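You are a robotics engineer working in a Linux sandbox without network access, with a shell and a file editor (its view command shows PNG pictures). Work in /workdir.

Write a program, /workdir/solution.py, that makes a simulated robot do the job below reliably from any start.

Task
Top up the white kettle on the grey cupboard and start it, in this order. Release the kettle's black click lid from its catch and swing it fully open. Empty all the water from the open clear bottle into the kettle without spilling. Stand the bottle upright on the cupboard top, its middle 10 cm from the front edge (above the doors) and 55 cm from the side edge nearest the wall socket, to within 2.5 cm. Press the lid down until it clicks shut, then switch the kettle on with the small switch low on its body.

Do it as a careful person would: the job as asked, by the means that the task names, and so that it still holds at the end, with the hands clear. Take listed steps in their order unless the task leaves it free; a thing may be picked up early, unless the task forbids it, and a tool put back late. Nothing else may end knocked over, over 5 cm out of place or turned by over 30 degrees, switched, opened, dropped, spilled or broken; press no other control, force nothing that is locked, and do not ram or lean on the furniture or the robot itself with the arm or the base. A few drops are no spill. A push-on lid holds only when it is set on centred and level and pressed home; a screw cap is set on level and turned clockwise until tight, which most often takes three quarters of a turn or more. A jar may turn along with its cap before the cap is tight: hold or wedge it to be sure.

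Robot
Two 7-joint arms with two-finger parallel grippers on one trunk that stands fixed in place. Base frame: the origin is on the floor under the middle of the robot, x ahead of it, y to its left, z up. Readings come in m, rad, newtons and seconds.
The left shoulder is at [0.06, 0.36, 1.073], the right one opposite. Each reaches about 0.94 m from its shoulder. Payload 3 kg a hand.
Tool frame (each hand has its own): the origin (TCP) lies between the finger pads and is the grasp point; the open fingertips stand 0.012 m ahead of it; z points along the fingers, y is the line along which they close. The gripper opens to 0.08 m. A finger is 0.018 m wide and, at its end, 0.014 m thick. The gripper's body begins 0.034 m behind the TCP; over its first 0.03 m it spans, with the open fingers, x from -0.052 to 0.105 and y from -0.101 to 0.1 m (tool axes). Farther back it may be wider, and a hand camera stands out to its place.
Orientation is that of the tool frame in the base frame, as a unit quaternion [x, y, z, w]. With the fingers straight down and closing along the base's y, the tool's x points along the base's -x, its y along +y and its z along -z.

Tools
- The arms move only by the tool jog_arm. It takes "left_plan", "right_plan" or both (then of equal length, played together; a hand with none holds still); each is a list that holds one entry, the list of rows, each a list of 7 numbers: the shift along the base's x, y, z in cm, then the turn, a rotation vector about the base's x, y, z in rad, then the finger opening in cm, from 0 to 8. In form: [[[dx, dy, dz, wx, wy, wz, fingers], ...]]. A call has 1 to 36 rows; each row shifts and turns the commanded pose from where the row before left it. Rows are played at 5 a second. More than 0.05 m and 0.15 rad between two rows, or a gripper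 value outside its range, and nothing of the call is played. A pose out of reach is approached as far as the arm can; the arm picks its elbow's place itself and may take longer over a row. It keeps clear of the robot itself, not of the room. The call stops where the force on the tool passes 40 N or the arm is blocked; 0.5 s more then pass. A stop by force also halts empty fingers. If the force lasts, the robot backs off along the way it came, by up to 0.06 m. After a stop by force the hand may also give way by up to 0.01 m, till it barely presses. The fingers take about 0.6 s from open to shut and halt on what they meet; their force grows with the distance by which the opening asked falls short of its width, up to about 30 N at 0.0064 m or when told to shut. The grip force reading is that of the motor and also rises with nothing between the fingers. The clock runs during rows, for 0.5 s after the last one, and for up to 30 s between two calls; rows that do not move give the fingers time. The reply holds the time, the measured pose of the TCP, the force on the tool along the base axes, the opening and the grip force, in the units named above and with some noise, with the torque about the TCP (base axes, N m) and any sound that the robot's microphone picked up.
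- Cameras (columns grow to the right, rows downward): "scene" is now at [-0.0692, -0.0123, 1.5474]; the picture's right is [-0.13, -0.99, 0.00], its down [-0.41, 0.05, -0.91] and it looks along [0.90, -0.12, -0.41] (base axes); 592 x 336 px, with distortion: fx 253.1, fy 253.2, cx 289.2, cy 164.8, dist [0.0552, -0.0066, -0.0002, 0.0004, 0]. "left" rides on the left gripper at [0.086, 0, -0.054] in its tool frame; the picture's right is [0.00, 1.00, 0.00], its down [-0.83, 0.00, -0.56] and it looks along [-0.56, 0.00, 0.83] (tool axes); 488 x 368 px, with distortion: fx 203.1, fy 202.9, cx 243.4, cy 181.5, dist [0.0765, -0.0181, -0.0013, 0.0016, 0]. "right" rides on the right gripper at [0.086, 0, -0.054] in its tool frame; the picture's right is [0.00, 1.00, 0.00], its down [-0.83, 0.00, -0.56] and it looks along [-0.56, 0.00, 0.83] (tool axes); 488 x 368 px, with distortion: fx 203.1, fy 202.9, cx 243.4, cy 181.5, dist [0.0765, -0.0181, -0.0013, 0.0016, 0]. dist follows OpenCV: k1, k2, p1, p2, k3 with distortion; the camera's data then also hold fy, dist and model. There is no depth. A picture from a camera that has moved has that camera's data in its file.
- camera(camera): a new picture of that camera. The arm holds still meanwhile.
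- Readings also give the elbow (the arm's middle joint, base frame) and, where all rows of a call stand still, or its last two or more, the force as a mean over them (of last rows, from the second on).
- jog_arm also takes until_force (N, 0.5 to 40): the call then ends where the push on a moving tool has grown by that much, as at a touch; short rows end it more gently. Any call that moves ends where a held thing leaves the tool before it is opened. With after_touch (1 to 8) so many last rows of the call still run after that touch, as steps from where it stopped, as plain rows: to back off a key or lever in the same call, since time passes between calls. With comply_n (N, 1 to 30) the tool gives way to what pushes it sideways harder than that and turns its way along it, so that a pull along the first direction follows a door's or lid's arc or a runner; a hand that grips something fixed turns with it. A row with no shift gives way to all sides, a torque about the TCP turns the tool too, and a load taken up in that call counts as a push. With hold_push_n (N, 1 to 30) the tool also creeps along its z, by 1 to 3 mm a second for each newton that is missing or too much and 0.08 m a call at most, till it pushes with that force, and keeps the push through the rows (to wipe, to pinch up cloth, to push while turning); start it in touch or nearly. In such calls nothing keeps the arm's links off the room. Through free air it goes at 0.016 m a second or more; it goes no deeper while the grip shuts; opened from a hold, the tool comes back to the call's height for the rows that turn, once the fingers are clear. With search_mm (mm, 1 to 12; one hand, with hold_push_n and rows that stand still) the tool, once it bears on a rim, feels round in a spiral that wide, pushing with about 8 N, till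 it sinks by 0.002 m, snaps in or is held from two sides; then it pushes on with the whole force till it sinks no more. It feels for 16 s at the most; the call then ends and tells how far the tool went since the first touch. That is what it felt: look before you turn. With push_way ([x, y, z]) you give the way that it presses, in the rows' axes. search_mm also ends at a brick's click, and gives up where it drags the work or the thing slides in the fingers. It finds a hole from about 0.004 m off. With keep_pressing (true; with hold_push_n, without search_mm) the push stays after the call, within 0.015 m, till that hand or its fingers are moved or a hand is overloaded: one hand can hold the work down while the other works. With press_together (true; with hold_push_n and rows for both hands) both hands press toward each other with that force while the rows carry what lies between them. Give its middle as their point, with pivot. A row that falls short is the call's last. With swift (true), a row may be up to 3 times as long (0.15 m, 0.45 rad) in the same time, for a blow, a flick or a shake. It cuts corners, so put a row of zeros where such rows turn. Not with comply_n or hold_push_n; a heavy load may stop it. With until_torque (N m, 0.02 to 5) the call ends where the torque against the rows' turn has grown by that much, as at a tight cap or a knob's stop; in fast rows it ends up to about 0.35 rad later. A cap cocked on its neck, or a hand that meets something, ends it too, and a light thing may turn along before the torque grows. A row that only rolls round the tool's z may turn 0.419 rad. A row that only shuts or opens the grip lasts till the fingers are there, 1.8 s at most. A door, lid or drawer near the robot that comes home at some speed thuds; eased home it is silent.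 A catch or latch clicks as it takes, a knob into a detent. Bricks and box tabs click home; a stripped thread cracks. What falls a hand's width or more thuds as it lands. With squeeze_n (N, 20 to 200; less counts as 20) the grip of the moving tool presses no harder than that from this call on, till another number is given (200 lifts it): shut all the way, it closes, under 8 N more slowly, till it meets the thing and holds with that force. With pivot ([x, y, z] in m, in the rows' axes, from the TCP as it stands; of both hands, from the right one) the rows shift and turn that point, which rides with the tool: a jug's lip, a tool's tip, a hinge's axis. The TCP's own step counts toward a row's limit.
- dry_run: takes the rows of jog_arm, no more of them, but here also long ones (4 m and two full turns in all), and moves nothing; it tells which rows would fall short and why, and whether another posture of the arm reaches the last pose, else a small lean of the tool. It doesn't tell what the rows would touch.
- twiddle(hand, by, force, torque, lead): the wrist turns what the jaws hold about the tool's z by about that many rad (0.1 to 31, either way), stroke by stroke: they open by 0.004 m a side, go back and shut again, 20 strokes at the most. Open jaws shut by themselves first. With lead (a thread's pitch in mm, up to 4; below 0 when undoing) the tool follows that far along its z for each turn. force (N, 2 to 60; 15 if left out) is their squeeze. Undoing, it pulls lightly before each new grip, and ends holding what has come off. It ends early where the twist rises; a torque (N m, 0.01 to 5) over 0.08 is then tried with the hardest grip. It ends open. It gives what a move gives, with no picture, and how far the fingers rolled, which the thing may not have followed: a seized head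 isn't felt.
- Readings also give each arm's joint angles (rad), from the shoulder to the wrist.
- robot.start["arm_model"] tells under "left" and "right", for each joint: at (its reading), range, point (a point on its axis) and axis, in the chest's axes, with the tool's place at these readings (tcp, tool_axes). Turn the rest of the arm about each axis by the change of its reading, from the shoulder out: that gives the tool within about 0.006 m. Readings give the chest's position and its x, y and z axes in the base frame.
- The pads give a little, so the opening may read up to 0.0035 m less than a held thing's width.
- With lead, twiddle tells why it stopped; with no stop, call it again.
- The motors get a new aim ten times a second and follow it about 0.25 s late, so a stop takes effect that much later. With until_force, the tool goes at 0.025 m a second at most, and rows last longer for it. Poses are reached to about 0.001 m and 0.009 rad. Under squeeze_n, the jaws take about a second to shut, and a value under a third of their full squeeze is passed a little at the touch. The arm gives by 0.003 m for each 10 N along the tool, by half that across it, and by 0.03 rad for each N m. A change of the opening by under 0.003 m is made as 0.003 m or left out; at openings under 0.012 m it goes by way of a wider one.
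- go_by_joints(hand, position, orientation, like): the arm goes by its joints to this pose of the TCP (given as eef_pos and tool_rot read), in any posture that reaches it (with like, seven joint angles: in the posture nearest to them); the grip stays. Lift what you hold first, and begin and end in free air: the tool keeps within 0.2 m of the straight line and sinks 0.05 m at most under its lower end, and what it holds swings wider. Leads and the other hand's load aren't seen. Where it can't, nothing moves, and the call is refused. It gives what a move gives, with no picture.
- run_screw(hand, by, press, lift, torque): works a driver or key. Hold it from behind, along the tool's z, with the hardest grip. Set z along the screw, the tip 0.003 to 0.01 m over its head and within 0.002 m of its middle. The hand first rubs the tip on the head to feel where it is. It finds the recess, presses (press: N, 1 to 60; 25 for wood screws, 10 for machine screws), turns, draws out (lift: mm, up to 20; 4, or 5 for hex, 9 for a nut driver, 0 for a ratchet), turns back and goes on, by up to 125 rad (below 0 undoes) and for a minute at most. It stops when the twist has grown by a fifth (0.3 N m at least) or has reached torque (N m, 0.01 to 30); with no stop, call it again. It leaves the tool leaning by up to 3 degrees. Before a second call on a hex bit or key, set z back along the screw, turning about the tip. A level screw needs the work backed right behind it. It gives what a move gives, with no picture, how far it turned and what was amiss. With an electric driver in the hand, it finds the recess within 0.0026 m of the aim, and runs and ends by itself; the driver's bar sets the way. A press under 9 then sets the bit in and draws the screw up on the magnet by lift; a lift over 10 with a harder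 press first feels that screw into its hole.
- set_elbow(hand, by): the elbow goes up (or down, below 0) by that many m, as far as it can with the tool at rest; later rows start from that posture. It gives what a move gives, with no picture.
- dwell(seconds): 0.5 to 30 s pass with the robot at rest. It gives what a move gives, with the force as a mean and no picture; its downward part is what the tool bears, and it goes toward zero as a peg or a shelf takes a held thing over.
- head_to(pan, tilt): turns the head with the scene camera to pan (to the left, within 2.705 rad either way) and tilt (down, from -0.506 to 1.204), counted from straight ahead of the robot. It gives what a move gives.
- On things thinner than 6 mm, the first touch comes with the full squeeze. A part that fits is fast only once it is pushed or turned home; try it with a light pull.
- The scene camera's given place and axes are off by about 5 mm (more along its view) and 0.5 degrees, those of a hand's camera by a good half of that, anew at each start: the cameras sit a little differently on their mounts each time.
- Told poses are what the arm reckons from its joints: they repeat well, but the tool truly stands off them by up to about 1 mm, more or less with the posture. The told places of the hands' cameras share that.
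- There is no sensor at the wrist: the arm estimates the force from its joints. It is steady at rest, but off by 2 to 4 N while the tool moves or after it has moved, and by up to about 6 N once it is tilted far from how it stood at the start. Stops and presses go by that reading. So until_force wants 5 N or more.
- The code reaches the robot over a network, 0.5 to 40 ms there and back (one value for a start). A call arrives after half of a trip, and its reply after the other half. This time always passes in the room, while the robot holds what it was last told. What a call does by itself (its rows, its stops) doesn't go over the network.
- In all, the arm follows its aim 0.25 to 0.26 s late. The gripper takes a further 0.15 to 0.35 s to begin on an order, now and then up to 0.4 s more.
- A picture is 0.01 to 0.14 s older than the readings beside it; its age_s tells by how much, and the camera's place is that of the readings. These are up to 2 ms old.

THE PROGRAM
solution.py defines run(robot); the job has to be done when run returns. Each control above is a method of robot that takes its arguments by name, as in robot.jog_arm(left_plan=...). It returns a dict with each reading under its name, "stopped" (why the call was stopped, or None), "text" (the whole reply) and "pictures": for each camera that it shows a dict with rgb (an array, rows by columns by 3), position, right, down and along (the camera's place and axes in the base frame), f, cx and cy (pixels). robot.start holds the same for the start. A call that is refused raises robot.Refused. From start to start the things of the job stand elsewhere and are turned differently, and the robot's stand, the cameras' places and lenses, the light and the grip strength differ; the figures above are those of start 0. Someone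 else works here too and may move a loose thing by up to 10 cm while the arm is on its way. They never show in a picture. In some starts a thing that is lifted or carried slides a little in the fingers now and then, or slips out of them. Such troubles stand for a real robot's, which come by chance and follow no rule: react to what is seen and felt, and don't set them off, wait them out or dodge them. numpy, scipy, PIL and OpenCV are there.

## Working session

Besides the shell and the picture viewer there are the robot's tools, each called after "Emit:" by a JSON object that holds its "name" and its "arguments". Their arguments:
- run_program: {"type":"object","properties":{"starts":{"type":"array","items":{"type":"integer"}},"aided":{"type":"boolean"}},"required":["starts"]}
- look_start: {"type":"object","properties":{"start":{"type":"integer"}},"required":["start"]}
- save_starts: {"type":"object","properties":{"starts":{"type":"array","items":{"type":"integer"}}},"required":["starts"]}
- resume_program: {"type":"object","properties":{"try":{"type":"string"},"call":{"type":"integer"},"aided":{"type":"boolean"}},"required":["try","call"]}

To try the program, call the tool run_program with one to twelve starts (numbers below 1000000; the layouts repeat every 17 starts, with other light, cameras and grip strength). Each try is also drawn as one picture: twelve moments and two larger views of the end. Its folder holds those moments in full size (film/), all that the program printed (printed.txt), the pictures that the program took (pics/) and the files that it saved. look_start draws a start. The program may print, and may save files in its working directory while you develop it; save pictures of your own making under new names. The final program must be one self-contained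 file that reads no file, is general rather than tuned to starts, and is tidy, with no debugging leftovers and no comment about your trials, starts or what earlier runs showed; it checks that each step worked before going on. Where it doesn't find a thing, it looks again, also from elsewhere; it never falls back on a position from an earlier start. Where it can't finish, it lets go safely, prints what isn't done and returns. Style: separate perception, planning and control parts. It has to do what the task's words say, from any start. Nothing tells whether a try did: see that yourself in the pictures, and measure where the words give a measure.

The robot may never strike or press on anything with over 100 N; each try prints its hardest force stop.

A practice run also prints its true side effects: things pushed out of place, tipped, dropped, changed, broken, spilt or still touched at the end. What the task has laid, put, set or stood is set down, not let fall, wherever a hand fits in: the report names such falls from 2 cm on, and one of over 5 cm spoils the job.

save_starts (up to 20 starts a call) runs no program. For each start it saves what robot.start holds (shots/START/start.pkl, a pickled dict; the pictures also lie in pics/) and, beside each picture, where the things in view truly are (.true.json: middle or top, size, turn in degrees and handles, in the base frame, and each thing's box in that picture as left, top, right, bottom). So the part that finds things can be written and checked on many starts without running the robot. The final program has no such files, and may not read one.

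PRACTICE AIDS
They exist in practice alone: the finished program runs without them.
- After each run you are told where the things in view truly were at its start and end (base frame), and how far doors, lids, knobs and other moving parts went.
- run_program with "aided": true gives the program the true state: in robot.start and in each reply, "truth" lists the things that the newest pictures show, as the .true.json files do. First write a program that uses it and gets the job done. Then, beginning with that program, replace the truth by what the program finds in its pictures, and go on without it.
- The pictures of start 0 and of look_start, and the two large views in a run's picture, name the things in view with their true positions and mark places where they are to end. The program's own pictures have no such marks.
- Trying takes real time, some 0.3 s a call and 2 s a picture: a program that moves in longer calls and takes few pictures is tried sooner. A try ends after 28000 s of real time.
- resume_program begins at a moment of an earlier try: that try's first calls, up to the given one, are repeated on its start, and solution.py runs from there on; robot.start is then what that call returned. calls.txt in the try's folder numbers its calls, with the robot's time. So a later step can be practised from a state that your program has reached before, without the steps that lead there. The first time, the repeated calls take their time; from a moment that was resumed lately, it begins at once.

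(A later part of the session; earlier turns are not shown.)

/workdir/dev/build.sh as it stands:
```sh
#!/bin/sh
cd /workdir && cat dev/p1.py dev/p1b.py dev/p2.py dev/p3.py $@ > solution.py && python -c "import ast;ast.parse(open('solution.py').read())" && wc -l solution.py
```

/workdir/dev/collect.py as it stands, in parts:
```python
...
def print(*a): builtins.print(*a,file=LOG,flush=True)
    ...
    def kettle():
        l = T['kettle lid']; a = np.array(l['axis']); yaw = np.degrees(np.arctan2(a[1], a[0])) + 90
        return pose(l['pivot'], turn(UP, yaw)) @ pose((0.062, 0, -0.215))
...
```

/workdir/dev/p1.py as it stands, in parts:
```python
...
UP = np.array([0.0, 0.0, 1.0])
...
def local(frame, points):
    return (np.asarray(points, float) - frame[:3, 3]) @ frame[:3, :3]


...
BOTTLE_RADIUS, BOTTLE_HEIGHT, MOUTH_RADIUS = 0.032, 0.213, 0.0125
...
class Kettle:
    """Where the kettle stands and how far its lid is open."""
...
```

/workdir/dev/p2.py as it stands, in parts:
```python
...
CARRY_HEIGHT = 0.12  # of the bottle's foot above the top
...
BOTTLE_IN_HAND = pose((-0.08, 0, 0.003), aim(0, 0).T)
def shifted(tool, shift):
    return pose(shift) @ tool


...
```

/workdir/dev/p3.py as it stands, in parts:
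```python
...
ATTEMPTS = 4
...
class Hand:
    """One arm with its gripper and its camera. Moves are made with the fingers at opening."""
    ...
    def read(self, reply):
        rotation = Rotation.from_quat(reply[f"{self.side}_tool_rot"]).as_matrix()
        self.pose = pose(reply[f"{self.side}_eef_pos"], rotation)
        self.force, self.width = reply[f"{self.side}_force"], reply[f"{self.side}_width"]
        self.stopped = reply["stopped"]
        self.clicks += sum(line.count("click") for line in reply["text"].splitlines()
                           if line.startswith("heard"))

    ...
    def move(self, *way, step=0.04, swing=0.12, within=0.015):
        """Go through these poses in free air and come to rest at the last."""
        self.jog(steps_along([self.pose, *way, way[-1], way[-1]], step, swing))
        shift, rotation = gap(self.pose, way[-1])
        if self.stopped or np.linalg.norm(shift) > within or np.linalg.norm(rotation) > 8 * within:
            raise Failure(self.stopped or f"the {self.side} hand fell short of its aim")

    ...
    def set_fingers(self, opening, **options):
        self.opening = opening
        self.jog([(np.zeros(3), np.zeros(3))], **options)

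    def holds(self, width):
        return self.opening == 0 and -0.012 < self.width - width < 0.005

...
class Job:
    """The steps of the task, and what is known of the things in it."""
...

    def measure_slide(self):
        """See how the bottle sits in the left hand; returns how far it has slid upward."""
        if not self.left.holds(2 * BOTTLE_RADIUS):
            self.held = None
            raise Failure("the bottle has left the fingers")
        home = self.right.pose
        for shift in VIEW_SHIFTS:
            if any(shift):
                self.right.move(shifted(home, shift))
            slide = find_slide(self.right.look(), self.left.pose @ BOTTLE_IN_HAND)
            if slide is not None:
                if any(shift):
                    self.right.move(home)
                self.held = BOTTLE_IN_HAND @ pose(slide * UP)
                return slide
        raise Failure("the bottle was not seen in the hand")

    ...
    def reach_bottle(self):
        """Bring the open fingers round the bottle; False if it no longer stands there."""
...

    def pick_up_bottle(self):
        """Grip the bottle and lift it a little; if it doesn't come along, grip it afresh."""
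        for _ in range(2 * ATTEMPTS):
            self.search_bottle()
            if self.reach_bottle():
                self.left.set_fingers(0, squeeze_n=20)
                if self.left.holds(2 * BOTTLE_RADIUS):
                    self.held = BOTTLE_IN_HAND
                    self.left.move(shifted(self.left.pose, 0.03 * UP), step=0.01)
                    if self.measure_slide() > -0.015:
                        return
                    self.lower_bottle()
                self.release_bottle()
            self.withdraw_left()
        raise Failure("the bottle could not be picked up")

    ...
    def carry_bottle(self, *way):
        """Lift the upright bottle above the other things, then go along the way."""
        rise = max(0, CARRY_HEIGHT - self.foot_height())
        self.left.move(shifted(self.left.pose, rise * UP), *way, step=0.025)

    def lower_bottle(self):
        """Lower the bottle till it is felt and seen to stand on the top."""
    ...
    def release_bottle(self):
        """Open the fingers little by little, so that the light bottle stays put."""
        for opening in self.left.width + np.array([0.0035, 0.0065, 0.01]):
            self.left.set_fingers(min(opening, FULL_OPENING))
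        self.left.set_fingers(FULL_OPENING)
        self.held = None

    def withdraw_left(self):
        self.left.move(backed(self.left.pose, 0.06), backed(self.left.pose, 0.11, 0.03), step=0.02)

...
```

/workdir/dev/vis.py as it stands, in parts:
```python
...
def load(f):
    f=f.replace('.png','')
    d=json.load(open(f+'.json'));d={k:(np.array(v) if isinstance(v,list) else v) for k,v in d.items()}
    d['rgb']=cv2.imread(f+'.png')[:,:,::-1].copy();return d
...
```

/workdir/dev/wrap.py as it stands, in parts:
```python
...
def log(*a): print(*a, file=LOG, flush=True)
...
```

```bash
cd /workdir; cat > dev/exp_slip.py <<'EOF'


def where(robot):
    r = robot.camera(camera='right')
    for o in r.get('truth'):
        if o['name'] == 'water bottle':
            return np.array(o['centre']), o['tilt']
def run(robot):
    L = Hand(robot, 'left')
    L.set_fingers(0, squeeze_n=200)
    print(L.width)
    for i in range(6):
        L.move(shifted(L.pose, 0.03 * UP * (1 if i in (0, 1, 3, 4) else -1)), step=0.01)
        c, tilt = where(robot)
        print(np.round(local(L.pose, c), 4), tilt, L.force, L.width)
EOF
dev/build.sh dev/exp_slip.py
```

```text
1079 solution.py
```

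Emit:
{"name": "resume_program", "arguments": {"try": "020_start33", "call": 33, "aided": true}}

```text
start 33: the program ran to its end; ended at 58 s after 13 calls; force stops 0; side effects: water is still touched; picture: runs/021_start33/film.png
truly, at the start (base frame, m): kettle lid middle [0.761, -0.055, 1.075], turned to -0.0 degrees (shut 0.0, open 82.0); water bottle middle [0.659, 0.155, 0.966], turned 66.0 degrees; kettle middle [0.76, -0.083, 0.974], turned -90.0 degrees; drinks cupboard top top [0.777, 0.25, 0.86], turned -90.0 degrees; kettle switch middle [0.663, -0.107, 0.898], turned to 0.0 degrees (shut 0.0, open 14.0)
truly, at the end (base frame, m): kettle lid middle [0.761, -0.105, 1.132], turned to 82.0 degrees (shut 0.0, open 82.0); water bottle middle [0.659, 0.155, 1.026], turned 66.0 degrees; kettle middle [0.76, -0.083, 0.974], turned -90.0 degrees; drinks cupboard top top [0.777, 0.25, 0.86], turned -90.0 degrees; kettle switch middle [0.663, -0.107, 0.898], turned to 0.0 degrees (shut 0.0, open 14.0); mug middle [0.86, 0.21, 0.907], turned -110.0 degrees; kettle base middle [0.76, -0.052, 0.871], turned -90.0 degrees; lid middle [0.72, 0.407, 0.866], turned 90.0 degrees; teaspoon middle [0.64, 0.437, 0.867], turned 110.0 degrees; cup lid middle [0.8, 0.527, 0.979], turned -90.0 degrees; kettle cord middle [0.907, -0.141, 0.9]; white paper cup middle [0.8, 0.527, 0.918], turned -90.0 degrees
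truly, parts that move: kettle lid turns from 0 (shut) to 82 (open) degrees: -0 at the start, -0 to 82 on the way, 82 at the end; kettle switch turns from 0 (shut) to 14 (open) degrees: 0 at the start, 0 to 0 on the way, 0 at the end
0.0599
[ 0.0262 -0.0002  0.002 ] 0 [-5.0, 3.0, -6.9] 0.0599
[ 0.0264 -0.0003  0.002 ] 0 [-6.8, 2.0, -5.4] 0.0599
[ 0.0266 -0.0001  0.0015] 0 [-5.9, 2.5, -5.8] 0.0599
[ 0.0263 -0.0003  0.0016] 0 [-6.1, 2.1, -7.4] 0.0599
[0.0262 0.0004 0.0017] 0 [-5.0, 3.3, -6.1] 0.0599
[ 0.0263 -0.0002  0.0018] 0 [-5.9, 2.8, -7.2] 0.0599
```

```bash
cd /workdir; sed -n 1,200p dev/collect.py | grep -n -E "rec|REC|slide|slip" | head -30; python - <<'EOF'
import pickle
r=pickle.load(open('runs/013_start33/rec.pkl','rb'))
print(type(r), len(r)); 
x=r[0] if isinstance(r,list) else r
print(x.keys() if hasattr(x,'keys') else [type(y) for y in x])
EOF
head -c 1500 runs/013_start33/printed.txt
```

```text
6:    rec = []; T = {t['name']: t for t in robot.start['truth']}
9:        rec.append(dict(tag=tag, cam=c, pic=p, truth=dict(T), left=(L.pose, L.width), right=(R.pose, R.width)))
91:        pickle.dump(rec, open('rec.pkl', 'wb'))
<class 'list'> 48
dict_keys(['tag', 'cam', 'pic', 'truth', 'left', 'right'])
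```

```bash
cd /workdir; python - <<'EOF'
import pickle, glob, numpy as np
for f in sorted(glob.glob('runs/01[123]*/rec.pkl')):
    r=pickle.load(open(f,'rb'))
    out=[]
    for x in r:
        P,w=x['left']
        b=x['truth'].get('water bottle')
        if b and w<0.066:
            l=(np.array(b['centre'])-P[:3,3])@P[:3,:3]
            out.append('%s:%.0f/%.1f'%(x['tag'][:7],(l[0]-0.0265)*1000,w*1000))
    o=[]
    for s in out:
        if not o or o[-1]!=s: o.append(s)
    print(f.split('/')[1], ' '.join(o))
EOF
ls runs/013_start33; sed -n 45,80p dev/collect.py
```

```text
011_start1 gripped:-0/58.1 lifted:0/58.1 ready:0/58.1 ready:1/58.1 p25:0/58.1 p55:1/58.1 p65:0/58.1 p75:0/58.1 p85:-0/58.1 p95:0/58.1 p105:0/57.8 p115:-0/57.8 p125:-0/57.8 empty:-0/57.8 back:-0/57.8 over_go:0/57.8
012_start19 gripped:-1/60.1 lifted:-1/60.1 ready:-1/60.1 p25:-1/60.1 p55:-0/60.1 p65:-1/60.1 p75:-0/60.1 p85:-1/60.1 p95:-2/60.0 p105:-2/59.5 p115:-2/59.4 p125:-2/59.4 empty:-2/59.4 back:-0/59.4 over_go:-1/59.4
012_start20 gripped:-1/60.1 lifted:-1/60.1 ready:-1/60.1 p25:0/60.1 p55:0/60.3 p65:1/60.3 p75:0/60.3 p85:0/60.1 p95:0/59.8 p105:-0/59.4 p115:-1/59.4 p125:0/59.4 empty:-1/59.4 back:-3/59.2 over_go:-3/59.2 over_go:-4/59.2
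012_start21 gripped:-1/58.6 lifted:-1/58.6 ready:0/58.6 ready:-1/58.6 p25:-4/58.3 p55:-4/58.3 p65:-4/58.3 p75:-4/58.3 p85:-4/58.3 p95:-3/58.3 p105:-4/58.0 p115:-3/58.0 p125:-4/58.0 empty:-4/58.0 back:-4/58.0 over_go:-4/58.0
012_start22 gripped:-1/59.7 lifted:-0/59.7 ready:-1/59.7 p25:-1/59.7 p55:-1/59.7 p65:-1/59.7 p75:-1/59.7 p85:-1/59.7 p95:-1/59.3 p105:-1/58.9 p115:-2/58.9 p125:-2/58.9 empty:-1/58.9 back:-1/58.5 over_go:-1/58.5 over_go:-2/58.5
012_start23 gripped:-1/59.6 lifted:-32/59.2 ready:-32/59.2 p25:-32/59.2 p55:-31/59.2 p65:-31/59.2 p75:-31/59.2 p85:-31/59.2 p95:-31/59.2 p105:-31/59.2 p115:-30/59.2 p125:-31/59.0 empty:-30/59.0 back:-32/59.0 over_go:-32/59.2
012_start24 gripped:-0/59.9 lifted:-0/59.9 ready:0/59.9 p25:-3/59.9 p55:-3/59.9 p65:-3/59.9 p75:-3/59.9 p85:-2/59.9 p95:-3/59.9 p105:-2/59.2 p115:-3/59.2 p125:-2/58.8 empty:-3/58.8 back:-16/58.8 over_go:-17/59.2
013_start25 gripped:-1/58.8 lifted:0/58.8 ready:-0/58.8 p25:-0/58.8 p55:-0/58.4 p65:0/58.4 p75:0/58.4 p85:-0/58.4 p95:0/58.4 p105:0/58.0 p115:0/58.0 p125:-0/58.0 empty:0/58.0 back:-1/58.0 over_go:-1/58.0
013_start26 gripped:-1/58.6 lifted:-33/58.6 gripped:-0/58.3 lifted:-0/58.3 ready:1/58.3 p25:1/58.6 p55:1/58.6 p65:0/58.6 p75:-0/58.6 p85:-0/58.6 p95:0/58.3 p105:0/58.1 p115:-0/58.1 p125:-0/58.1 empty:-0/58.1 back:0/58.1 over_go:-0/58.1
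013_start27 gripped:-0/59.0 lifted:0/59.0 ready:-0/59.0 p25:0/59.0 p55:-1/59.0 p65:-1/59.0 p75:-1/59.0 p85:-0/59.0 p95:-0/59.0 p105:-1/58.3 p115:-0/58.3 p125:0/58.3 empty:-0/58.3 back:0/58.3 over_go:0/58.3 over_go:-1/58.3
013_start28 gripped:-1/60.2 lifted:-0/60.2 ready:-0/60.2 p25:0/60.2 p55:0/60.2 p65:0/60.2 p75:0/60.2 p85:0/60.2 p95:1/60.2 p105:0/59.5 p115:1/59.5 p125:1/59.5 empty:1/59.5 back:-0/59.5 over_go:-4/59.5
013_start29 gripped:1/59.3 lifted:0/59.3 ready:1/59.3 p25:0/59.3 p55:0/59.3 p65:0/59.3 p75:0/59.3 p85:1/59.3 p95:0/59.3 p105:-0/58.5 p115:0/58.5 p125:-0/58.5 empty:-0/58.5 back:0/58.5 over_go:1/58.5
013_start30 gripped:0/59.7 lifted:1/59.7 ready:1/59.7 p25:1/60.0 p55:1/60.0 p65:1/60.0 p75:1/60.0 p85:1/60.0 p95:1/59.7 p105:1/59.3 p115:2/59.3 p125:1/59.3 empty:1/59.3 back:1/59.3 over_go:1/59.3
013_start31 gripped:-0/60.8 lifted:-0/60.8 ready:0/60.8 p25:1/60.8 p55:1/60.8 p65:1/60.8 p75:1/60.8 p85:1/60.8 p95:1/60.5 p105:1/60.1 p115:0/60.1 p125:1/60.1 empty:1/60.1 back:-0/60.1 over_go:0/60.1
013_start32 gripped:-1/59.4 lifted:0/59.4 ready:-0/59.4 p25:-0/59.4 p55:-1/59.4 p65:-1/59.4 p75:-1/59.4 p85:-1/59.4 p95:-1/59.2 p105:-1/58.8 p115:-1/58.8 p125:-1/58.8 empty:-1/58.8 back:-0/58.8 over_go:-0/58.4
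013_start33 gripped:-1/59.9 lifted:-32/59.7 gripped:-0/59.7 lifted:-0/59.7 ready:0/59.7 p25:0/59.7 p55:0/59.7 p65:0/59.7 p75:1/59.7 p85:0/59.7 p95:1/59.5 p105:1/59.1 p115:1/58.7 p125:1/58.7 empty:1/58.7 back:0/58.7 over_go:1/58.7
calls.txt
film
film.png
log.txt
pics
printed.txt
rec.pkl
solution.py
                if np.linalg.norm(B() - b0) > 0.003:
                    print('MOVED at', i, b0, B()); ok = False
                    L.move(backed(L.target, max(0, 0.16 - d))); break
            if ok: break
          L.rest(0.5); L.fingers(0); look('gripped', 'left')
          L.move(shifted(L.target, (0, 0, 0.03)), step=0.01); L.rest(0.5); look('lifted', 'left'); look('lifted', 'right')
          if B()[2] > 0.985: break
          print('SLIPPED')
          L.move(shifted(L.target, (0, 0, -0.03)), step=0.003, until_force=6)
          for w in (0.0615, 0.0645, 0.068): L.opening = w; L.follow([L.target] * 2)
          L.fingers(0.08); L.move(backed(L.target, 0.1), step=0.02); look('again', 'left')
        held = pose((-0.08, 0, 0.003), aim(0, 0).T)
        tilts = np.arange(25, 125.1, 0.625); way = pour_way(k, held, tilts)
        ready = pose(way[0][:3, 3] + (-0.04, 0.10, -0.03), aim(8, 0))
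        up = L.target.copy(); up[2, 3] = 1.06
        L.follow([up, ready], step=0.025); look('ready', 'right'); look('ready', 'left')
        L.follow([shifted(way[0], (-0.01, 0.06, 0)), way[0]], step=0.02, swing=0.05); look('p25', 'right')
        L.follow(way[2:49:2], step=0.01); look('p55', 'right')
        for i in range(48, 160, 16):
            L.follow(way[i + 1:i + 17], step=0.01); look('p%d' % tilts[i + 16], 'right')
        L.rest(2); look('empty', 'left')
        L.follow(way[::-8][1:] + [shifted(way[0], (-0.01, 0.06, 0)), ready], step=0.03, swing=0.1); look('back', 'right')
        c = T['drinks cupboard top']['top'] if 'drinks cupboard top' in T else top + (0.017, 0.302, 0)
        g = grasp((c[0] - 0.112, c[1] + 0.05))
        L.follow([shifted(g, (0, 0, 0.12)), shifted(g, (0, 0, 0.025))], step=0.03); look('over_goal', 'right'); look('over_goal', 'left'); look('over_goal', 'scene')
        L.move(shifted(g, (0, 0, -0.015)), step=0.003, until_force=6)
        for w in (0.0615, 0.0645, 0.068): L.opening = w; L.follow([L.target] * 2)
        L.fingers(0.08); look('released', 'left')
        L.follow([backed(L.target, 0.06), shifted(backed(L.target, 0.11), (0, 0, 0.03))], step=0.02); look('placed', 'left')
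        print('GOAL ERR', np.array(B())[:2] - (c[0] - 0.112, c[1] + 0.05))
        L.move(shifted(backed(L.target, 0.03), (0, 0.03, 0.2)))
        k = kettle(); a0 = T['kettle lid']['now']
        R.follow([shifted(backed(knob(k, a0), 0.06), (-0.05, 0, 0.02)), backed(knob(k, a0), 0.06)]); look('pre2', 'right')
        R.opening = 0.05; R.move(knob(k, a0), step=0.02); R.fingers(0)
        R.follow([knob(k, a) for a in np.linspace(a0, 8, 19)[1:]], step=0.01, comply_n=4, tag='swing')
        R.move(shifted(R.target, (0, 0, -0.02)), step=0.002, until_force=9, tag='press')
```

```bash
cd /workdir; for d in runs/016_* runs/020_*; do echo -n "$(basename $d): "; for n in find_kettle track_kettle find_standing_bottle find_slide; do echo -n "$n "; grep "\* $n" $d/log.txt | sed -E 's/.*met ([0-9.]*) .*/\1/' | sort -n | head -3 | tr '\n' ' '; done; grep -c None $d/log.txt; done
```

```text
016_start36: find_kettle 0.86 0.91 track_kettle 0.77 0.8 0.82 find_standing_bottle 0.79 0.79 1.0 find_slide 0.89 1.0 1.0 0
016_start37: find_kettle 0.72 0.78 track_kettle 0.77 0.79 0.8 find_standing_bottle 0.63 0.79 1.0 find_slide 0.78 0.89 1.0 0
016_start38: find_kettle 0.91 0.92 track_kettle 0.77 0.77 0.77 find_standing_bottle 0.84 0.84 0.84 find_slide 0.78 0.89 0.89 0
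016_start39: find_kettle 0.67 0.69 track_kettle 0.74 0.75 0.79 find_standing_bottle 0.79 0.84 0.86 find_slide 1.0 1.0 1.0 0
016_start40: find_kettle 0.92 0.94 track_kettle 0.77 0.79 0.84 find_standing_bottle 0.83 0.89 0.96 find_slide 1.0 1.0 1.0 0
016_start50: find_kettle 0.65 0.81 track_kettle 0.73 0.74 0.79 find_standing_bottle 0.79 0.79 1.0 find_slide 0.89 0.9 0.9 0
020_start24: find_kettle 0.65 0.72 track_kettle 0.76 0.78 0.8 find_standing_bottle 0.79 0.84 0.93 find_slide 0.78 1.0 1.0 0
020_start28: find_kettle 0.92 0.93 track_kettle 0.78 0.78 0.81 find_standing_bottle 0.79 0.79 1.0 find_slide 0.89 0.9 0.9 0
020_start33: find_kettle 0.91 0.92 track_kettle 0.8 0.8 0.84 find_standing_bottle 0.79 0.84 1.0 find_slide 0.89 1.0 1.0 0
020_start38: find_kettle 0.89 0.93 track_kettle 0.76 0.76 0.77 find_standing_bottle 0.79 0.84 1.0 find_slide 1.0 1.0 1.0 0
```

View /workdir/runs/020_start33/film.png

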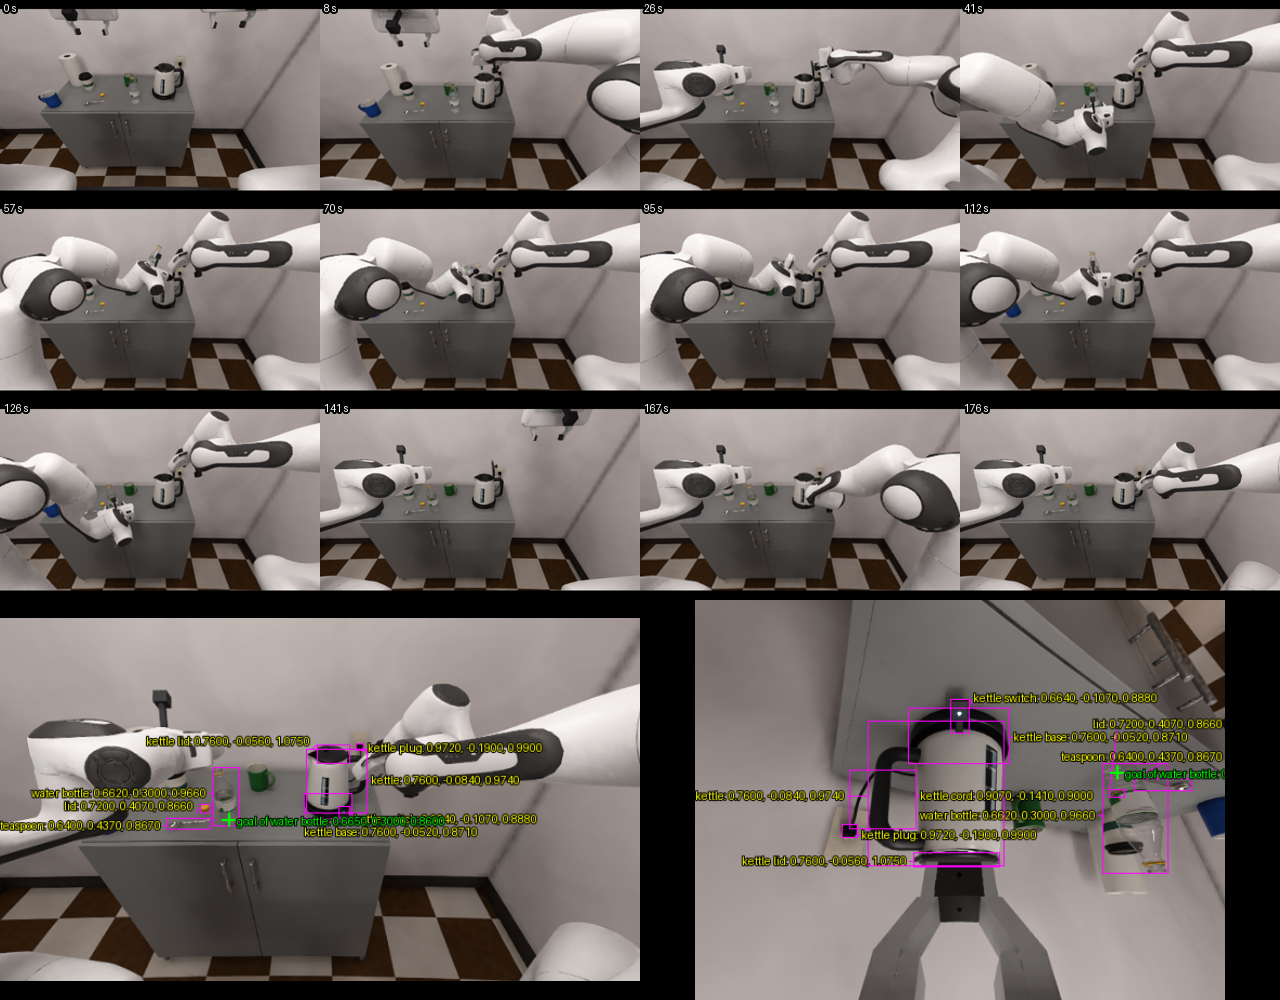

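```bash
cd /workdir; python - <<'EOF'
p=open('dev/p3.py').read()
def rep(s,a,b):
    assert s.count(a)==1,(a,s.count(a)); return s.replace(a,b)
p=rep(p,'''    def pick_up_bottle(self):
        """Grip the bottle and lift it a little; if it doesn't come along, grip it afresh."""
        for _ in range(2 * ATTEMPTS):
            self.search_bottle()
            if self.reach_bottle():
                self.left.set_fingers(0, squeeze_n=20)
                if self.left.holds(2 * BOTTLE_RADIUS):
                    self.held = BOTTLE_IN_HAND
                    self.left.move(shifted(self.left.pose, 0.03 * UP), step=0.01)
                    if self.measure_slide() > -0.015:
                        return
                    self.lower_bottle()
                self.release_bottle()
''','''    def lift_bottle(self):
        """Grip the thin bottle lightly and lift it in stages; False if it doesn't come along."""
        self.left.set_fingers(0, squeeze_n=20)
        for rise in (0.03, CARRY_HEIGHT - 0.03):
            if not self.holds_bottle():
                return False
            self.held = BOTTLE_IN_HAND
            self.left.move(shifted(self.left.pose, rise * UP), step=0.015)
            if self.holds_bottle() and self.measure_slide() < -0.015:
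                self.lower_bottle()
                return False
        return self.holds_bottle()

    def pick_up_bottle(self):
        for _ in range(2 * ATTEMPTS):
            self.search_bottle()
            if self.reach_bottle():
                if self.lift_bottle():
                    return
                self.release_bottle()
''')
p=rep(p,'''    def measure_slide(self):
        """See how the bottle sits in the left hand; returns how far it has slid upward."""
        if not self.left.holds(2 * BOTTLE_RADIUS):
''','''    def holds_bottle(self):
        return self.left.holds(2 * BOTTLE_RADIUS)

    def measure_slide(self):
        """See how the bottle sits in the left hand; returns how far it has slid upward."""
        if not self.holds_bottle():
''')
p=rep(p,'''        self.lower_bottle()
        self.release_bottle()
        self.withdraw_left()
''','''        if self.holds_bottle():
            self.lower_bottle()
        self.release_bottle()
        self.withdraw_left()
''')
open('dev/p3.py','w').write(p)
EOF
cat > dev/inject.py <<'EOF'


# ---- dev fault injection, chosen by the start's head pan digits
FAULT = None
_sb = Job.search_bottle
N = dict(sb=0, see=0, slide=0, lamp=0, knob=0)
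def search_bottle(self):
    _sb(self); N['sb'] += 1
    if N['sb'] == 1:
        self.bottle = self.bottle + (-0.03, 0.07, 0); log('   ! bottle belief moved')
    if N['sb'] == 4:
        self.bottle = self.bottle + (0.015, 0.0, 0); log('   ! bottle end position off')
Job.search_bottle = search_bottle
_so = Job.sees_open_kettle
def sees_open_kettle(self):
    N['see'] += 1
    if N['see'] == 7:
        log('   ! kettle unseen in pour'); return False
    return _so(self)
Job.sees_open_kettle = sees_open_kettle
_tk = Job.take_knob
def take_knob(self):
    N['knob'] += 1
    if N['knob'] in (1, 2):
        self.kettle = Kettle(self.kettle.values + (-0.04, 0.05 if N['knob'] == 1 else -0.03, 0, 0, 0)); log('   ! kettle belief moved')
    _tk(self)
Job.take_knob = take_knob
_ll = lamp_lit
def lamp_lit(*a):
    N['lamp'] += 1
    return _ll(*a) and N['lamp'] > 1
EOF
dev/build.sh dev/wrap.py dev/inject.py
```

```text
1149 solution.py
```

Emit:
{"name": "run_program", "arguments": {"starts": [41,44], "aided": true}}

```text
start 41: the program ran to its end; ended at 357 s after 227 calls; force stops 0; side effects: none; picture: runs/022_start41/film.png
truly, at the start (base frame, m): kettle lid middle [0.811, -0.155, 1.075], turned to -0.0 degrees (shut 0.0, open 82.0); water bottle middle [0.704, 0.091, 0.966], turned 157.0 degrees; kettle middle [0.81, -0.183, 0.974], turned -90.0 degrees; drinks cupboard top top [0.827, 0.15, 0.86], turned -90.0 degrees; kettle switch middle [0.713, -0.207, 0.898], turned to 0.0 degrees (shut 0.0, open 14.0)
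truly, at the end (base frame, m): kettle lid middle [0.81, -0.156, 1.075], turned to -0.0 degrees (shut 0.0, open 82.0); water bottle middle [0.712, 0.2, 0.966], turned 169.0 degrees; kettle middle [0.81, -0.184, 0.974], turned -90.0 degrees; drinks cupboard top top [0.827, 0.15, 0.86], turned -90.0 degrees; kettle switch middle [0.714, -0.207, 0.888], turned to 14.0 degrees (shut 0.0, open 14.0); kettle base middle [0.81, -0.152, 0.871], turned -90.0 degrees; kettle cord middle [0.957, -0.241, 0.9]; teaspoon middle [0.69, 0.348, 0.867], turned 110.0 degrees; kettle plug middle [1.022, -0.29, 0.99], turned -90.0 degrees; lid middle [0.77, 0.318, 0.866], turned 90.0 degrees
truly, parts that move: kettle lid turns from 0 (shut) to 82 (open) degrees: -0 at the start, -0 to 81.9 on the way, -0 at the end; kettle switch turns from 0 (shut) to 14 (open) degrees: 0 at the start, 0 to 14 on the way, 14 at the end
Done: the kettle is topped up, shut and switched on, and the bottle stands at its place.

start 44: the program ran to its end; ended at 356 s after 227 calls; force stops 0; side effects: none; picture: runs/022_start44/film.png
truly, at the start (base frame, m): kettle lid middle [0.811, -0.105, 1.075], turned to -0.0 degrees (shut 0.0, open 82.0); water bottle middle [0.739, 0.148, 0.966], turned -30.0 degrees; kettle middle [0.81, -0.133, 0.974], turned -90.0 degrees; drinks cupboard top top [0.827, 0.2, 0.86], turned -90.0 degrees; kettle switch middle [0.713, -0.157, 0.898], turned to 0.0 degrees (shut 0.0, open 14.0)
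truly, at the end (base frame, m): kettle lid middle [0.811, -0.105, 1.075], turned to -0.0 degrees (shut 0.0, open 82.0); water bottle middle [0.715, 0.251, 0.966], turned -22.0 degrees; kettle middle [0.811, -0.133, 0.974], turned -90.0 degrees; drinks cupboard top top [0.827, 0.2, 0.86], turned -90.0 degrees; kettle switch middle [0.715, -0.157, 0.888], turned to 14.0 degrees (shut 0.0, open 14.0); kettle base middle [0.81, -0.102, 0.871], turned -90.0 degrees; kettle cord middle [0.957, -0.191, 0.9]; teaspoon middle [0.69, 0.381, 0.867], turned 110.0 degrees; kettle plug middle [1.022, -0.24, 0.99], turned -90.0 degrees; lid middle [0.77, 0.351, 0.866], turned 90.0 degrees
truly, parts that move: kettle lid turns from 0 (shut) to 82 (open) degrees: -0 at the start, -0 to 82 on the way, -0 at the end; kettle switch turns from 0 (shut) to 14 (open) degrees: 0 at the start, 0 to 14 on the way, 14 at the end
Done: the kettle is topped up, shut and switched on, and the bottle stands at its place.
```

```bash
cd /workdir; grep -E "^   [!*]|ARRIVAL|CLICK" runs/022_start41/log.txt | sed -E 's/ q \[[^]]*\]//' | cut -c1-130
```

```text
   * measure_mount [ 0.0024 -0.0028 -0.0071] met 0.9 0.1s
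   * measure_mount [ 0.0016  0.0026 -0.0032] met 0.95 0.1s
   * find_kettle [ 0.813  -0.1507  0.8601 90.2733 -0.6169] met 0.91 1.6s
   * track_kettle [ 0.8092 -0.152   0.8595 90.1386 -0.0923] met 0.89 0.4s
   * measure_mount [ 0.0024 -0.0028 -0.0072] met 0.97 0.1s
   * find_front_edge (array([ 0.6132, -0.152 ,  0.8595]), np.float64(0.0)) met  0.7s
   * find_side_edge (array([ 0.6132, -0.35  ,  0.8595]), 1) met  0.0s
   * GOAL [0.7132 0.2    0.8595]
   ! kettle belief moved
   * track_kettle None met 0.11 0.4s
   * find_kettle [ 0.8097 -0.1509  0.861  89.7998 -0.7376] met 0.93 1.5s
   * track_kettle [ 0.8094 -0.1525  0.8592 90.1564 -0.0152] met 0.9 0.3s
   * track_kettle [ 0.808  -0.1517  0.8601 90.348  -0.1894] met 0.84 0.3s
   * track_kettle [ 0.8093 -0.1513  0.8585 90.2705 82.3453] met 0.76 0.3s
   * find_standing_bottle [0.7037 0.0913 0.8595] met 0.84 1.3s
   * find_clutter 0 met  0.0s
   ! bottle belief moved
   * find_standing_bottle None met  0.0s
   * find_standing_bottle [0.7038 0.0912 0.8595] met 0.84 1.4s
   * find_clutter 0 met  0.0s
   * find_standing_bottle [0.7122 0.093  0.8595] met 1.0 0.0s
   * find_standing_bottle [0.7128 0.0929 0.8595] met 0.93 0.0s
   * find_standing_bottle [0.7067 0.0918 0.8595] met 1.0 0.0s
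   * find_slide -0.002 met 0.89 0.0s
   * find_slide None met  0.0s
   * find_slide -0.0019 met 1.0 0.0s
   * track_kettle [ 0.8099 -0.1525  0.8585 90.1974 82.3545] met 0.86 0.3s
   * track_kettle [ 0.8099 -0.1525  0.8585 90.2763 82.2886] met 0.87 0.3s
   * find_slide -0.0005 met 1.0 0.0s
   * track_kettle [ 0.8098 -0.1526  0.8587 90.2168 82.384 ] met 0.86 0.3s
   * find_slide -0.0016 met 1.0 0.0s
   * track_kettle [ 0.8099 -0.1525  0.8586 90.2239 82.3391] met 0.87 0.3s
   * find_slide -0.0034 met 1.0 0.0s
   * track_kettle [ 0.8098 -0.1525  0.8586 90.2159 82.3356] met 0.86 0.3s
   * find_slide -0.0031 met 1.0 0.0s
   * track_kettle [ 0.8099 -0.1526  0.8586 90.2258 82.327 ] met 0.87 0.3s
   * find_slide -0.0024 met 0.9 0.0s
   ! kettle unseen in pour
   * find_slide -0.0058 met 0.89 0.0s
   * find_kettle [ 0.8101 -0.151   0.8609 90.0885 82.4301] met 0.92 2.0s
   * track_kettle [ 0.8097 -0.1523  0.8593 90.0687 81.4113] met 0.84 0.5s
   * find_standing_bottle [0.7039 0.0919 0.8595] met 0.84 1.6s
   * find_clutter 0 met  0.0s
   * find_standing_bottle [0.7018 0.092  0.8595] met 0.91 0.0s
   * find_standing_bottle [0.7096 0.0927 0.8595] met 1.0 0.0s
   * find_standing_bottle [0.7065 0.0924 0.8595] met 1.0 0.0s
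   * find_slide -0.0012 met 0.89 0.0s
   * find_slide None met  0.0s
   * find_slide -0.0014 met 1.0 0.0s
   * track_kettle [ 0.8103 -0.1525  0.8591 90.2044 82.4084] met 0.86 0.5s
   * track_kettle [ 0.8102 -0.1526  0.859  90.2669 82.3899] met 0.87 0.5s
   * find_slide 0.0006 met 1.0 0.0s
   * track_kettle [ 0.8101 -0.1526  0.8591 90.249  82.3984] met 0.88 0.5s
   * find_slide -0.0008 met 1.0 0.0s
   * track_kettle [ 0.8102 -0.1526  0.8591 90.2825 82.3788] met 0.87 0.5s
   * find_slide -0.0025 met 1.0 0.0s
   * track_kettle [ 0.8102 -0.1526  0.8591 90.2962 82.3687] met 0.87 0.5s
   * find_slide -0.0022 met 1.0 0.0s
   * track_kettle [ 0.8102 -0.1526  0.859  90.2855 82.3805] met 0.86 0.4s
   * find_slide -0.0016 met 1.0 0.0s
   * track_kettle [ 0.8101 -0.1526  0.8591 90.2264 82.3968] met 0.88 0.4s
   * find_slide -0.0015 met 1.0 0.0s
   * track_kettle [ 0.8103 -0.1526  0.859  90.2619 82.3492] met 0.87 0.4s
   * find_slide -0.0006 met 1.0 0.0s
   * track_kettle [ 0.8102 -0.1526  0.859  90.2694 82.3699] met 0.87 0.5s
   * find_slide 0.0001 met 1.0 0.0s
   * track_kettle [ 0.8101 -0.1526  0.8592 90.2348 82.3926] met 0.86 0.4s
   * free_spot [0.7132 0.2    0.8595] met  0.0s
   * find_slide -0.0019 met 0.89 0.0s
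   * find_standing_bottle [0.7112 0.2003 0.8595] met 0.7 1.9s
   * find_clutter 0 met  0.0s
   ! bottle end position off
   * find_standing_bottle [0.7109 0.2003 0.8595] met 0.79 1.8s
   * find_clutter 0 met  0.0s
   * find_standing_bottle [0.7137 0.2004 0.8595] met 1.0 0.0s
   * find_standing_bottle [0.7164 0.2014 0.8595] met 1.0 0.0s
   * find_standing_bottle [0.713  0.1998 0.8595] met 0.96 0.0s
   * find_slide -0.0013 met 1.0 0.0s
   * find_slide None met  0.0s
   * find_slide -0.0013 met 1.0 0.0s
   * free_spot [0.7132 0.2    0.8595] met  0.0s
   * find_slide -0.0023 met 0.78 0.0s
   * find_standing_bottle [0.7111 0.2009 0.8595] met 0.84 1.9s
   * find_clutter 0 met  0.0s
   * find_kettle [ 0.81   -0.1509  0.8613 89.8993 82.3782] met 0.94 2.0s
   * track_kettle [ 0.8092 -0.1524  0.8599 90.0727 81.4006] met 0.83 0.4s
   ! kettle belief moved
   * track_kettle None met 0.07 0.4s
   * find_kettle [ 0.81   -0.1511  0.8612 89.9209 81.9734] met 0.9 1.8s
   * track_kettle [ 0.8091 -0.1525  0.8592 90.0409 81.4543] met 0.84 0.4s
   * track_kettle [ 0.8094 -0.1517  0.8589 90.5017 82.2477] met 0.82 0.4s
push<push_down<close_lid t 330.2 r [0.8098, -0.1405, 1.1006] F [2.6, -0.7, 2.0] w 0.0227 22.4 stopped in row 8 (right hand): the f
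   * track_kettle [ 0.8084 -0.1519  0.86   90.3055  0.0966] met 0.86 0.5s
   * track_kettle [ 0.8093 -0.1531  0.8606 90.9172  0.    ] met 0.77 0.4s
push<push_down<switch_on t 341.9 r [0.7078, -0.2138, 0.9044] F [2.2, -1.1, 1.7] w 0.0 16.4 stopped in row 13 (right hand): the for
   * lamp_lit 1.0 met  0.0s
   * track_kettle [ 0.8092 -0.1532  0.8604 91.5408  0.    ] met 0.74 0.5s
   * lamp_lit 1.0 met  0.0s
```

```bash
cd /workdir; grep -n "" runs/022_start41/calls.txt | sed -n 48,62p; ls runs/022_start41/pics | grep png | sed -n 15,36p | tr '\n' ' '; grep -c "find_slide None" runs/022_start44/log.txt
```

```text
48:48 64.6 s jog_arm
49:49 64.7 s camera
50:50 66.6 s jog_arm
51:51 68.2 s jog_arm
52:52 69.8 s jog_arm
53:53 69.8 s camera
54:54 72.2 s jog_arm
55:55 72.2 s camera
56:56 73.7 s jog_arm
57:57 73.8 s camera
58:58 75.3 s jog_arm
59:59 75.3 s camera
60:60 77.6 s jog_arm
61:61 77.6 s camera
62:62 81.7 s jog_arm
030_right.png 038_right.png 042_left.png 043_right.png 045_left.png 049_left.png 050_right.png 053_left.png 055_left.png 057_left.png 062_right.png 064_right.png 067_right.png 069_right.png 071_right.png 074_right.png 075_right.png 078_right.png 079_right.png 082_right.png 083_right.png 086_right.png 3
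```

```bash
cd /workdir; python - <<'EOF'
from PIL import Image
ims=[Image.open('runs/022_start41/pics/%s_right.png'%n) for n in ('062','064','067')]
W=Image.new('RGB',(488*3,368+440))
for i,m in enumerate(ims):
    W.paste(m,(488*i,0))
    W.paste(m.crop((300,150,460,300)).resize((480,450),Image.LANCZOS),(488*i,368))
W.save('dev/v.png')
EOF
```

```text
(no output)
```

View /workdir/dev/v.png

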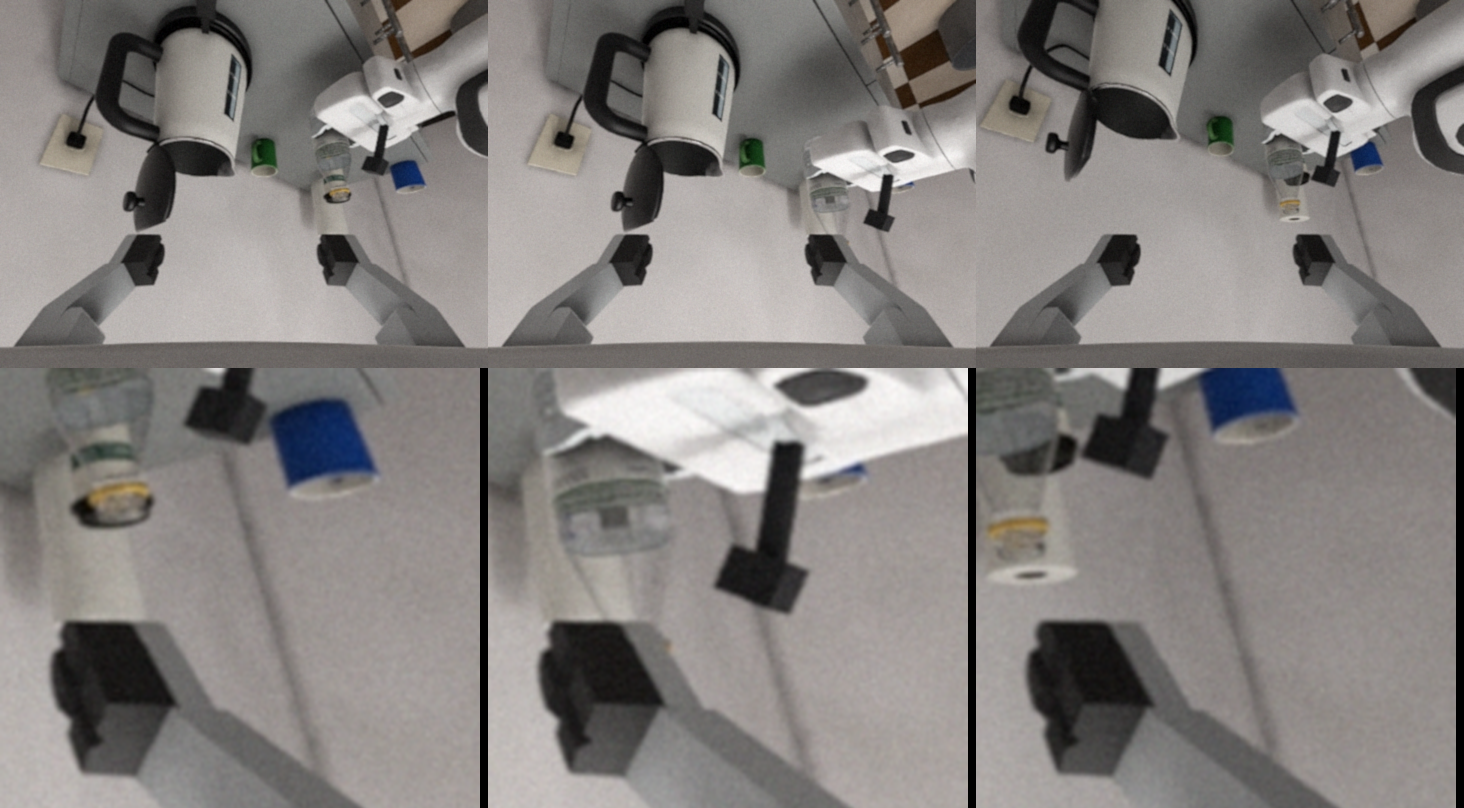

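```bash
cd /workdir; python - <<'EOF'
p=open('dev/p3.py').read()
a=p.index('    def lift_bottle(self):'); b=p.index('    def pick_up_bottle(self):')
p=p[:a]+'''    def lift_bottle(self):
        """Grip the thin bottle lightly and lift it; False if it doesn't come along."""
        self.left.set_fingers(0, squeeze_n=20)
        if not self.holds_bottle():
            return False
        self.held = BOTTLE_IN_HAND
        self.left.move(shifted(self.left.pose, 0.03 * UP), step=0.01)
        if self.measure_slide() < -0.015:
            self.lower_bottle()
            return False
        self.carry_bottle()
        return self.holds_bottle()

'''+p[b:]
open('dev/p3.py','w').write(p)
EOF
cat > dev/inject.py <<'EOF'


# ---- dev fault injection
N = dict(slide=0)
_fs = find_slide
def find_slide(*a):
    N['slide'] += 1
    r = _fs(*a)
    if N['slide'] in (2, 3, 4, 9, 10, 11, 12):
        log('   ! unseen'); return None
    return r
EOF
dev/build.sh dev/wrap.py dev/inject.py
```

```text
1129 solution.py
```

Emit:
{"name": "run_program", "arguments": {"starts": [42], "aided": true}}

```text
start 42: the program ran to its end; ended at 123 s after 80 calls; force stops 0; side effects: none; picture: runs/023_start42/film.png
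truly, at the start (base frame, m): kettle lid middle [0.861, -0.105, 1.075], turned to -0.0 degrees (shut 0.0, open 82.0); water bottle middle [0.77, 0.155, 0.966], turned 121.0 degrees; kettle middle [0.86, -0.133, 0.974], turned -90.0 degrees; drinks cupboard top top [0.877, 0.2, 0.86], turned -90.0 degrees; kettle switch middle [0.763, -0.157, 0.898], turned to 0.0 degrees (shut 0.0, open 14.0)
truly, at the end (base frame, m): kettle lid middle [0.861, -0.155, 1.132], turned to 81.8 degrees (shut 0.0, open 82.0); water bottle middle [0.77, 0.155, 0.966], turned 120.0 degrees; kettle middle [0.86, -0.133, 0.974], turned -90.0 degrees; drinks cupboard top top [0.877, 0.2, 0.86], turned -90.0 degrees; kettle switch middle [0.764, -0.157, 0.898], turned to 0.0 degrees (shut 0.0, open 14.0)
truly, parts that move: kettle lid turns from 0 (shut) to 82 (open) degrees: -0 at the start, -0 to 82 on the way, 81.8 at the end; kettle switch turns from 0 (shut) to 14 (open) degrees: 0 at the start, 0 to 0 on the way, 0 at the end
Stopped: the bottle was not seen in the hand. Not done: empty the bottle into the kettle; stand the bottle at its place; shut the lid; switch the kettle on.
```

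```bash
cd /workdir; dev/build.sh; python - <<'EOF'
import ast,re
s=open('solution.py').read(); t=ast.parse(s)
names=set()
for n in ast.walk(t):
    if isinstance(n,(ast.FunctionDef,ast.ClassDef)): names.add(n.name)
    elif isinstance(n,ast.Name) and isinstance(n.ctx,ast.Store): names.add(n.id)
    elif isinstance(n,ast.Attribute) and isinstance(n.ctx,ast.Store): names.add(n.attr)
print([n for n in names if len(re.findall(r'\b'+n+r'\b',s))<2])
print(max(map(len,s.splitlines())), sum(len(l)>100 for l in s.splitlines()))
print([l for l in s.splitlines() if re.search(r'truth|open\(|print\(|start \d|trial|debug',l)])
EOF
sed -n '/^class Job/,$p' solution.py | sed -n '125,230p'; cp solution.py dev/final_v3.py
```

```text
1075 solution.py
['run']
110 25
['    def misses(trial):', '        solids = model.solids(trial)', '    def lid_is_open(self):', '            if self.lid_is_open():', '        if not self.lid_is_open():', '        return self.sees_kettle() and self.lid_is_open()', '            print(f"Stopped: {reason}. Not done: {\'; \'.join(name for name, _ in steps[done:])}.")', '                print(f"The hands stay where they are: {obstacle}.")', '    print("Done: the kettle is topped up, shut and switched on, and the bottle stands at its place.")']
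            raise Failure("the lid did not stay open")
        self.right.opening = FULL_OPENING
        self.right.move(*way_round_lid(self.right.pose, pour_view(self.kettle)))

    def close_lid(self):
        """Swing the lid down by the knob and press it into its catch."""
        self.search_kettle()
        for force in (14, 16, 18):
            self.take_knob()
            clicks = self.right.clicks
            if self.kettle.lid_angle > 10:
                self.right.guide(lid_swing(self.kettle, self.right.pose, 8 - self.kettle.lid_angle), 4)
            pressed = self.right.push_down(0.025, force)
            self.leave_knob()
            caught = self.right.clicks > clicks or (pressed and force == 18)  # once home, it is silent
            if caught and self.kettle.lid_angle < 3:
                return
        raise Failure("the lid did not click shut")

    # ---- Taking and standing the bottle ----------------------------------------------

    def reach_bottle(self):
        """Bring the open fingers round the bottle; False if it no longer stands there."""
        for distance, rise in ((0.16, 0.1), (0.1, 0.055), (0.05, 0.04)):
            self.left.move(backed(bottle_grip(self.bottle), distance, rise))
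            foot = find_standing_bottle([self.left.look()], self.bottle, 0.05)
            if foot is None or np.linalg.norm(foot - self.bottle) > 0.02:
                return False
            self.bottle = foot
        grip = bottle_grip(self.bottle)
        self.left.move(backed(grip, 0.05, 0.04), grip, step=0.02)
        return True

    def lift_bottle(self):
        """Grip the thin bottle lightly and lift it; False if it doesn't come along."""
        self.left.set_fingers(0, squeeze_n=20)
        if not self.holds_bottle():
            return False
        self.held = BOTTLE_IN_HAND
        self.left.move(shifted(self.left.pose, 0.03 * UP), step=0.01)
        if self.measure_slide() < -0.015:
            self.lower_bottle()
            return False
        self.carry_bottle()
        return self.holds_bottle()

    def pick_up_bottle(self):
        for _ in range(2 * ATTEMPTS):
            self.search_bottle()
            if self.reach_bottle():
                if self.lift_bottle():
                    return
                self.release_bottle()
            self.withdraw_left()
        raise Failure("the bottle could not be picked up")

    def foot_height(self):
        return (self.left.pose @ self.held)[2, 3] - self.goal[2]

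    def carry_bottle(self, *way):
        """Lift the upright bottle above the other things, then go along the way."""
        rise = max(0, CARRY_HEIGHT - self.foot_height())
        self.left.move(shifted(self.left.pose, rise * UP), *way, step=0.025)

    def lower_bottle(self):
        """Lower the bottle till it is felt and seen to stand on the top."""
        for force in (6, 6, 8, 10):
            touched = self.left.push_down(self.foot_height() + 0.012, force)
            self.measure_slide()
            if touched and self.foot_height() < 0.006:
                return
        raise Failure("the bottle did not come down on the top")

    def release_bottle(self):
        """Open the fingers little by little, so that the light bottle stays put."""
        for opening in self.left.width + np.array([0.0035, 0.0065, 0.01]):
            self.left.set_fingers(min(opening, FULL_OPENING))
        self.left.set_fingers(FULL_OPENING)
        self.held = None

    def withdraw_left(self):
        self.left.move(backed(self.left.pose, 0.06), backed(self.left.pose, 0.11, 0.03), step=0.02)

    def stand_bottle(self, spot):
        self.carry_bottle(*(bottle_grip(spot + height * UP, self.held) for height in (CARRY_HEIGHT, 0.06)))
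        if self.holds_bottle():
            self.lower_bottle()
        self.release_bottle()
        self.withdraw_left()

    def place_bottle(self):
        for tolerance in (0.013, 0.013, 0.016, 0.02):
            if self.held is None:
                self.pick_up_bottle()
            self.stand_bottle(free_spot(self.goal, self.clutter))
            self.search_bottle()
            if np.linalg.norm(self.bottle - self.goal) < tolerance:
                return
        raise Failure("the bottle does not stand at its place")

    # ---- Pouring ---------------------------------------------------------------------

    def sees_open_kettle(self):
        return self.sees_kettle() and self.lid_is_open()

    def pour(self):
```

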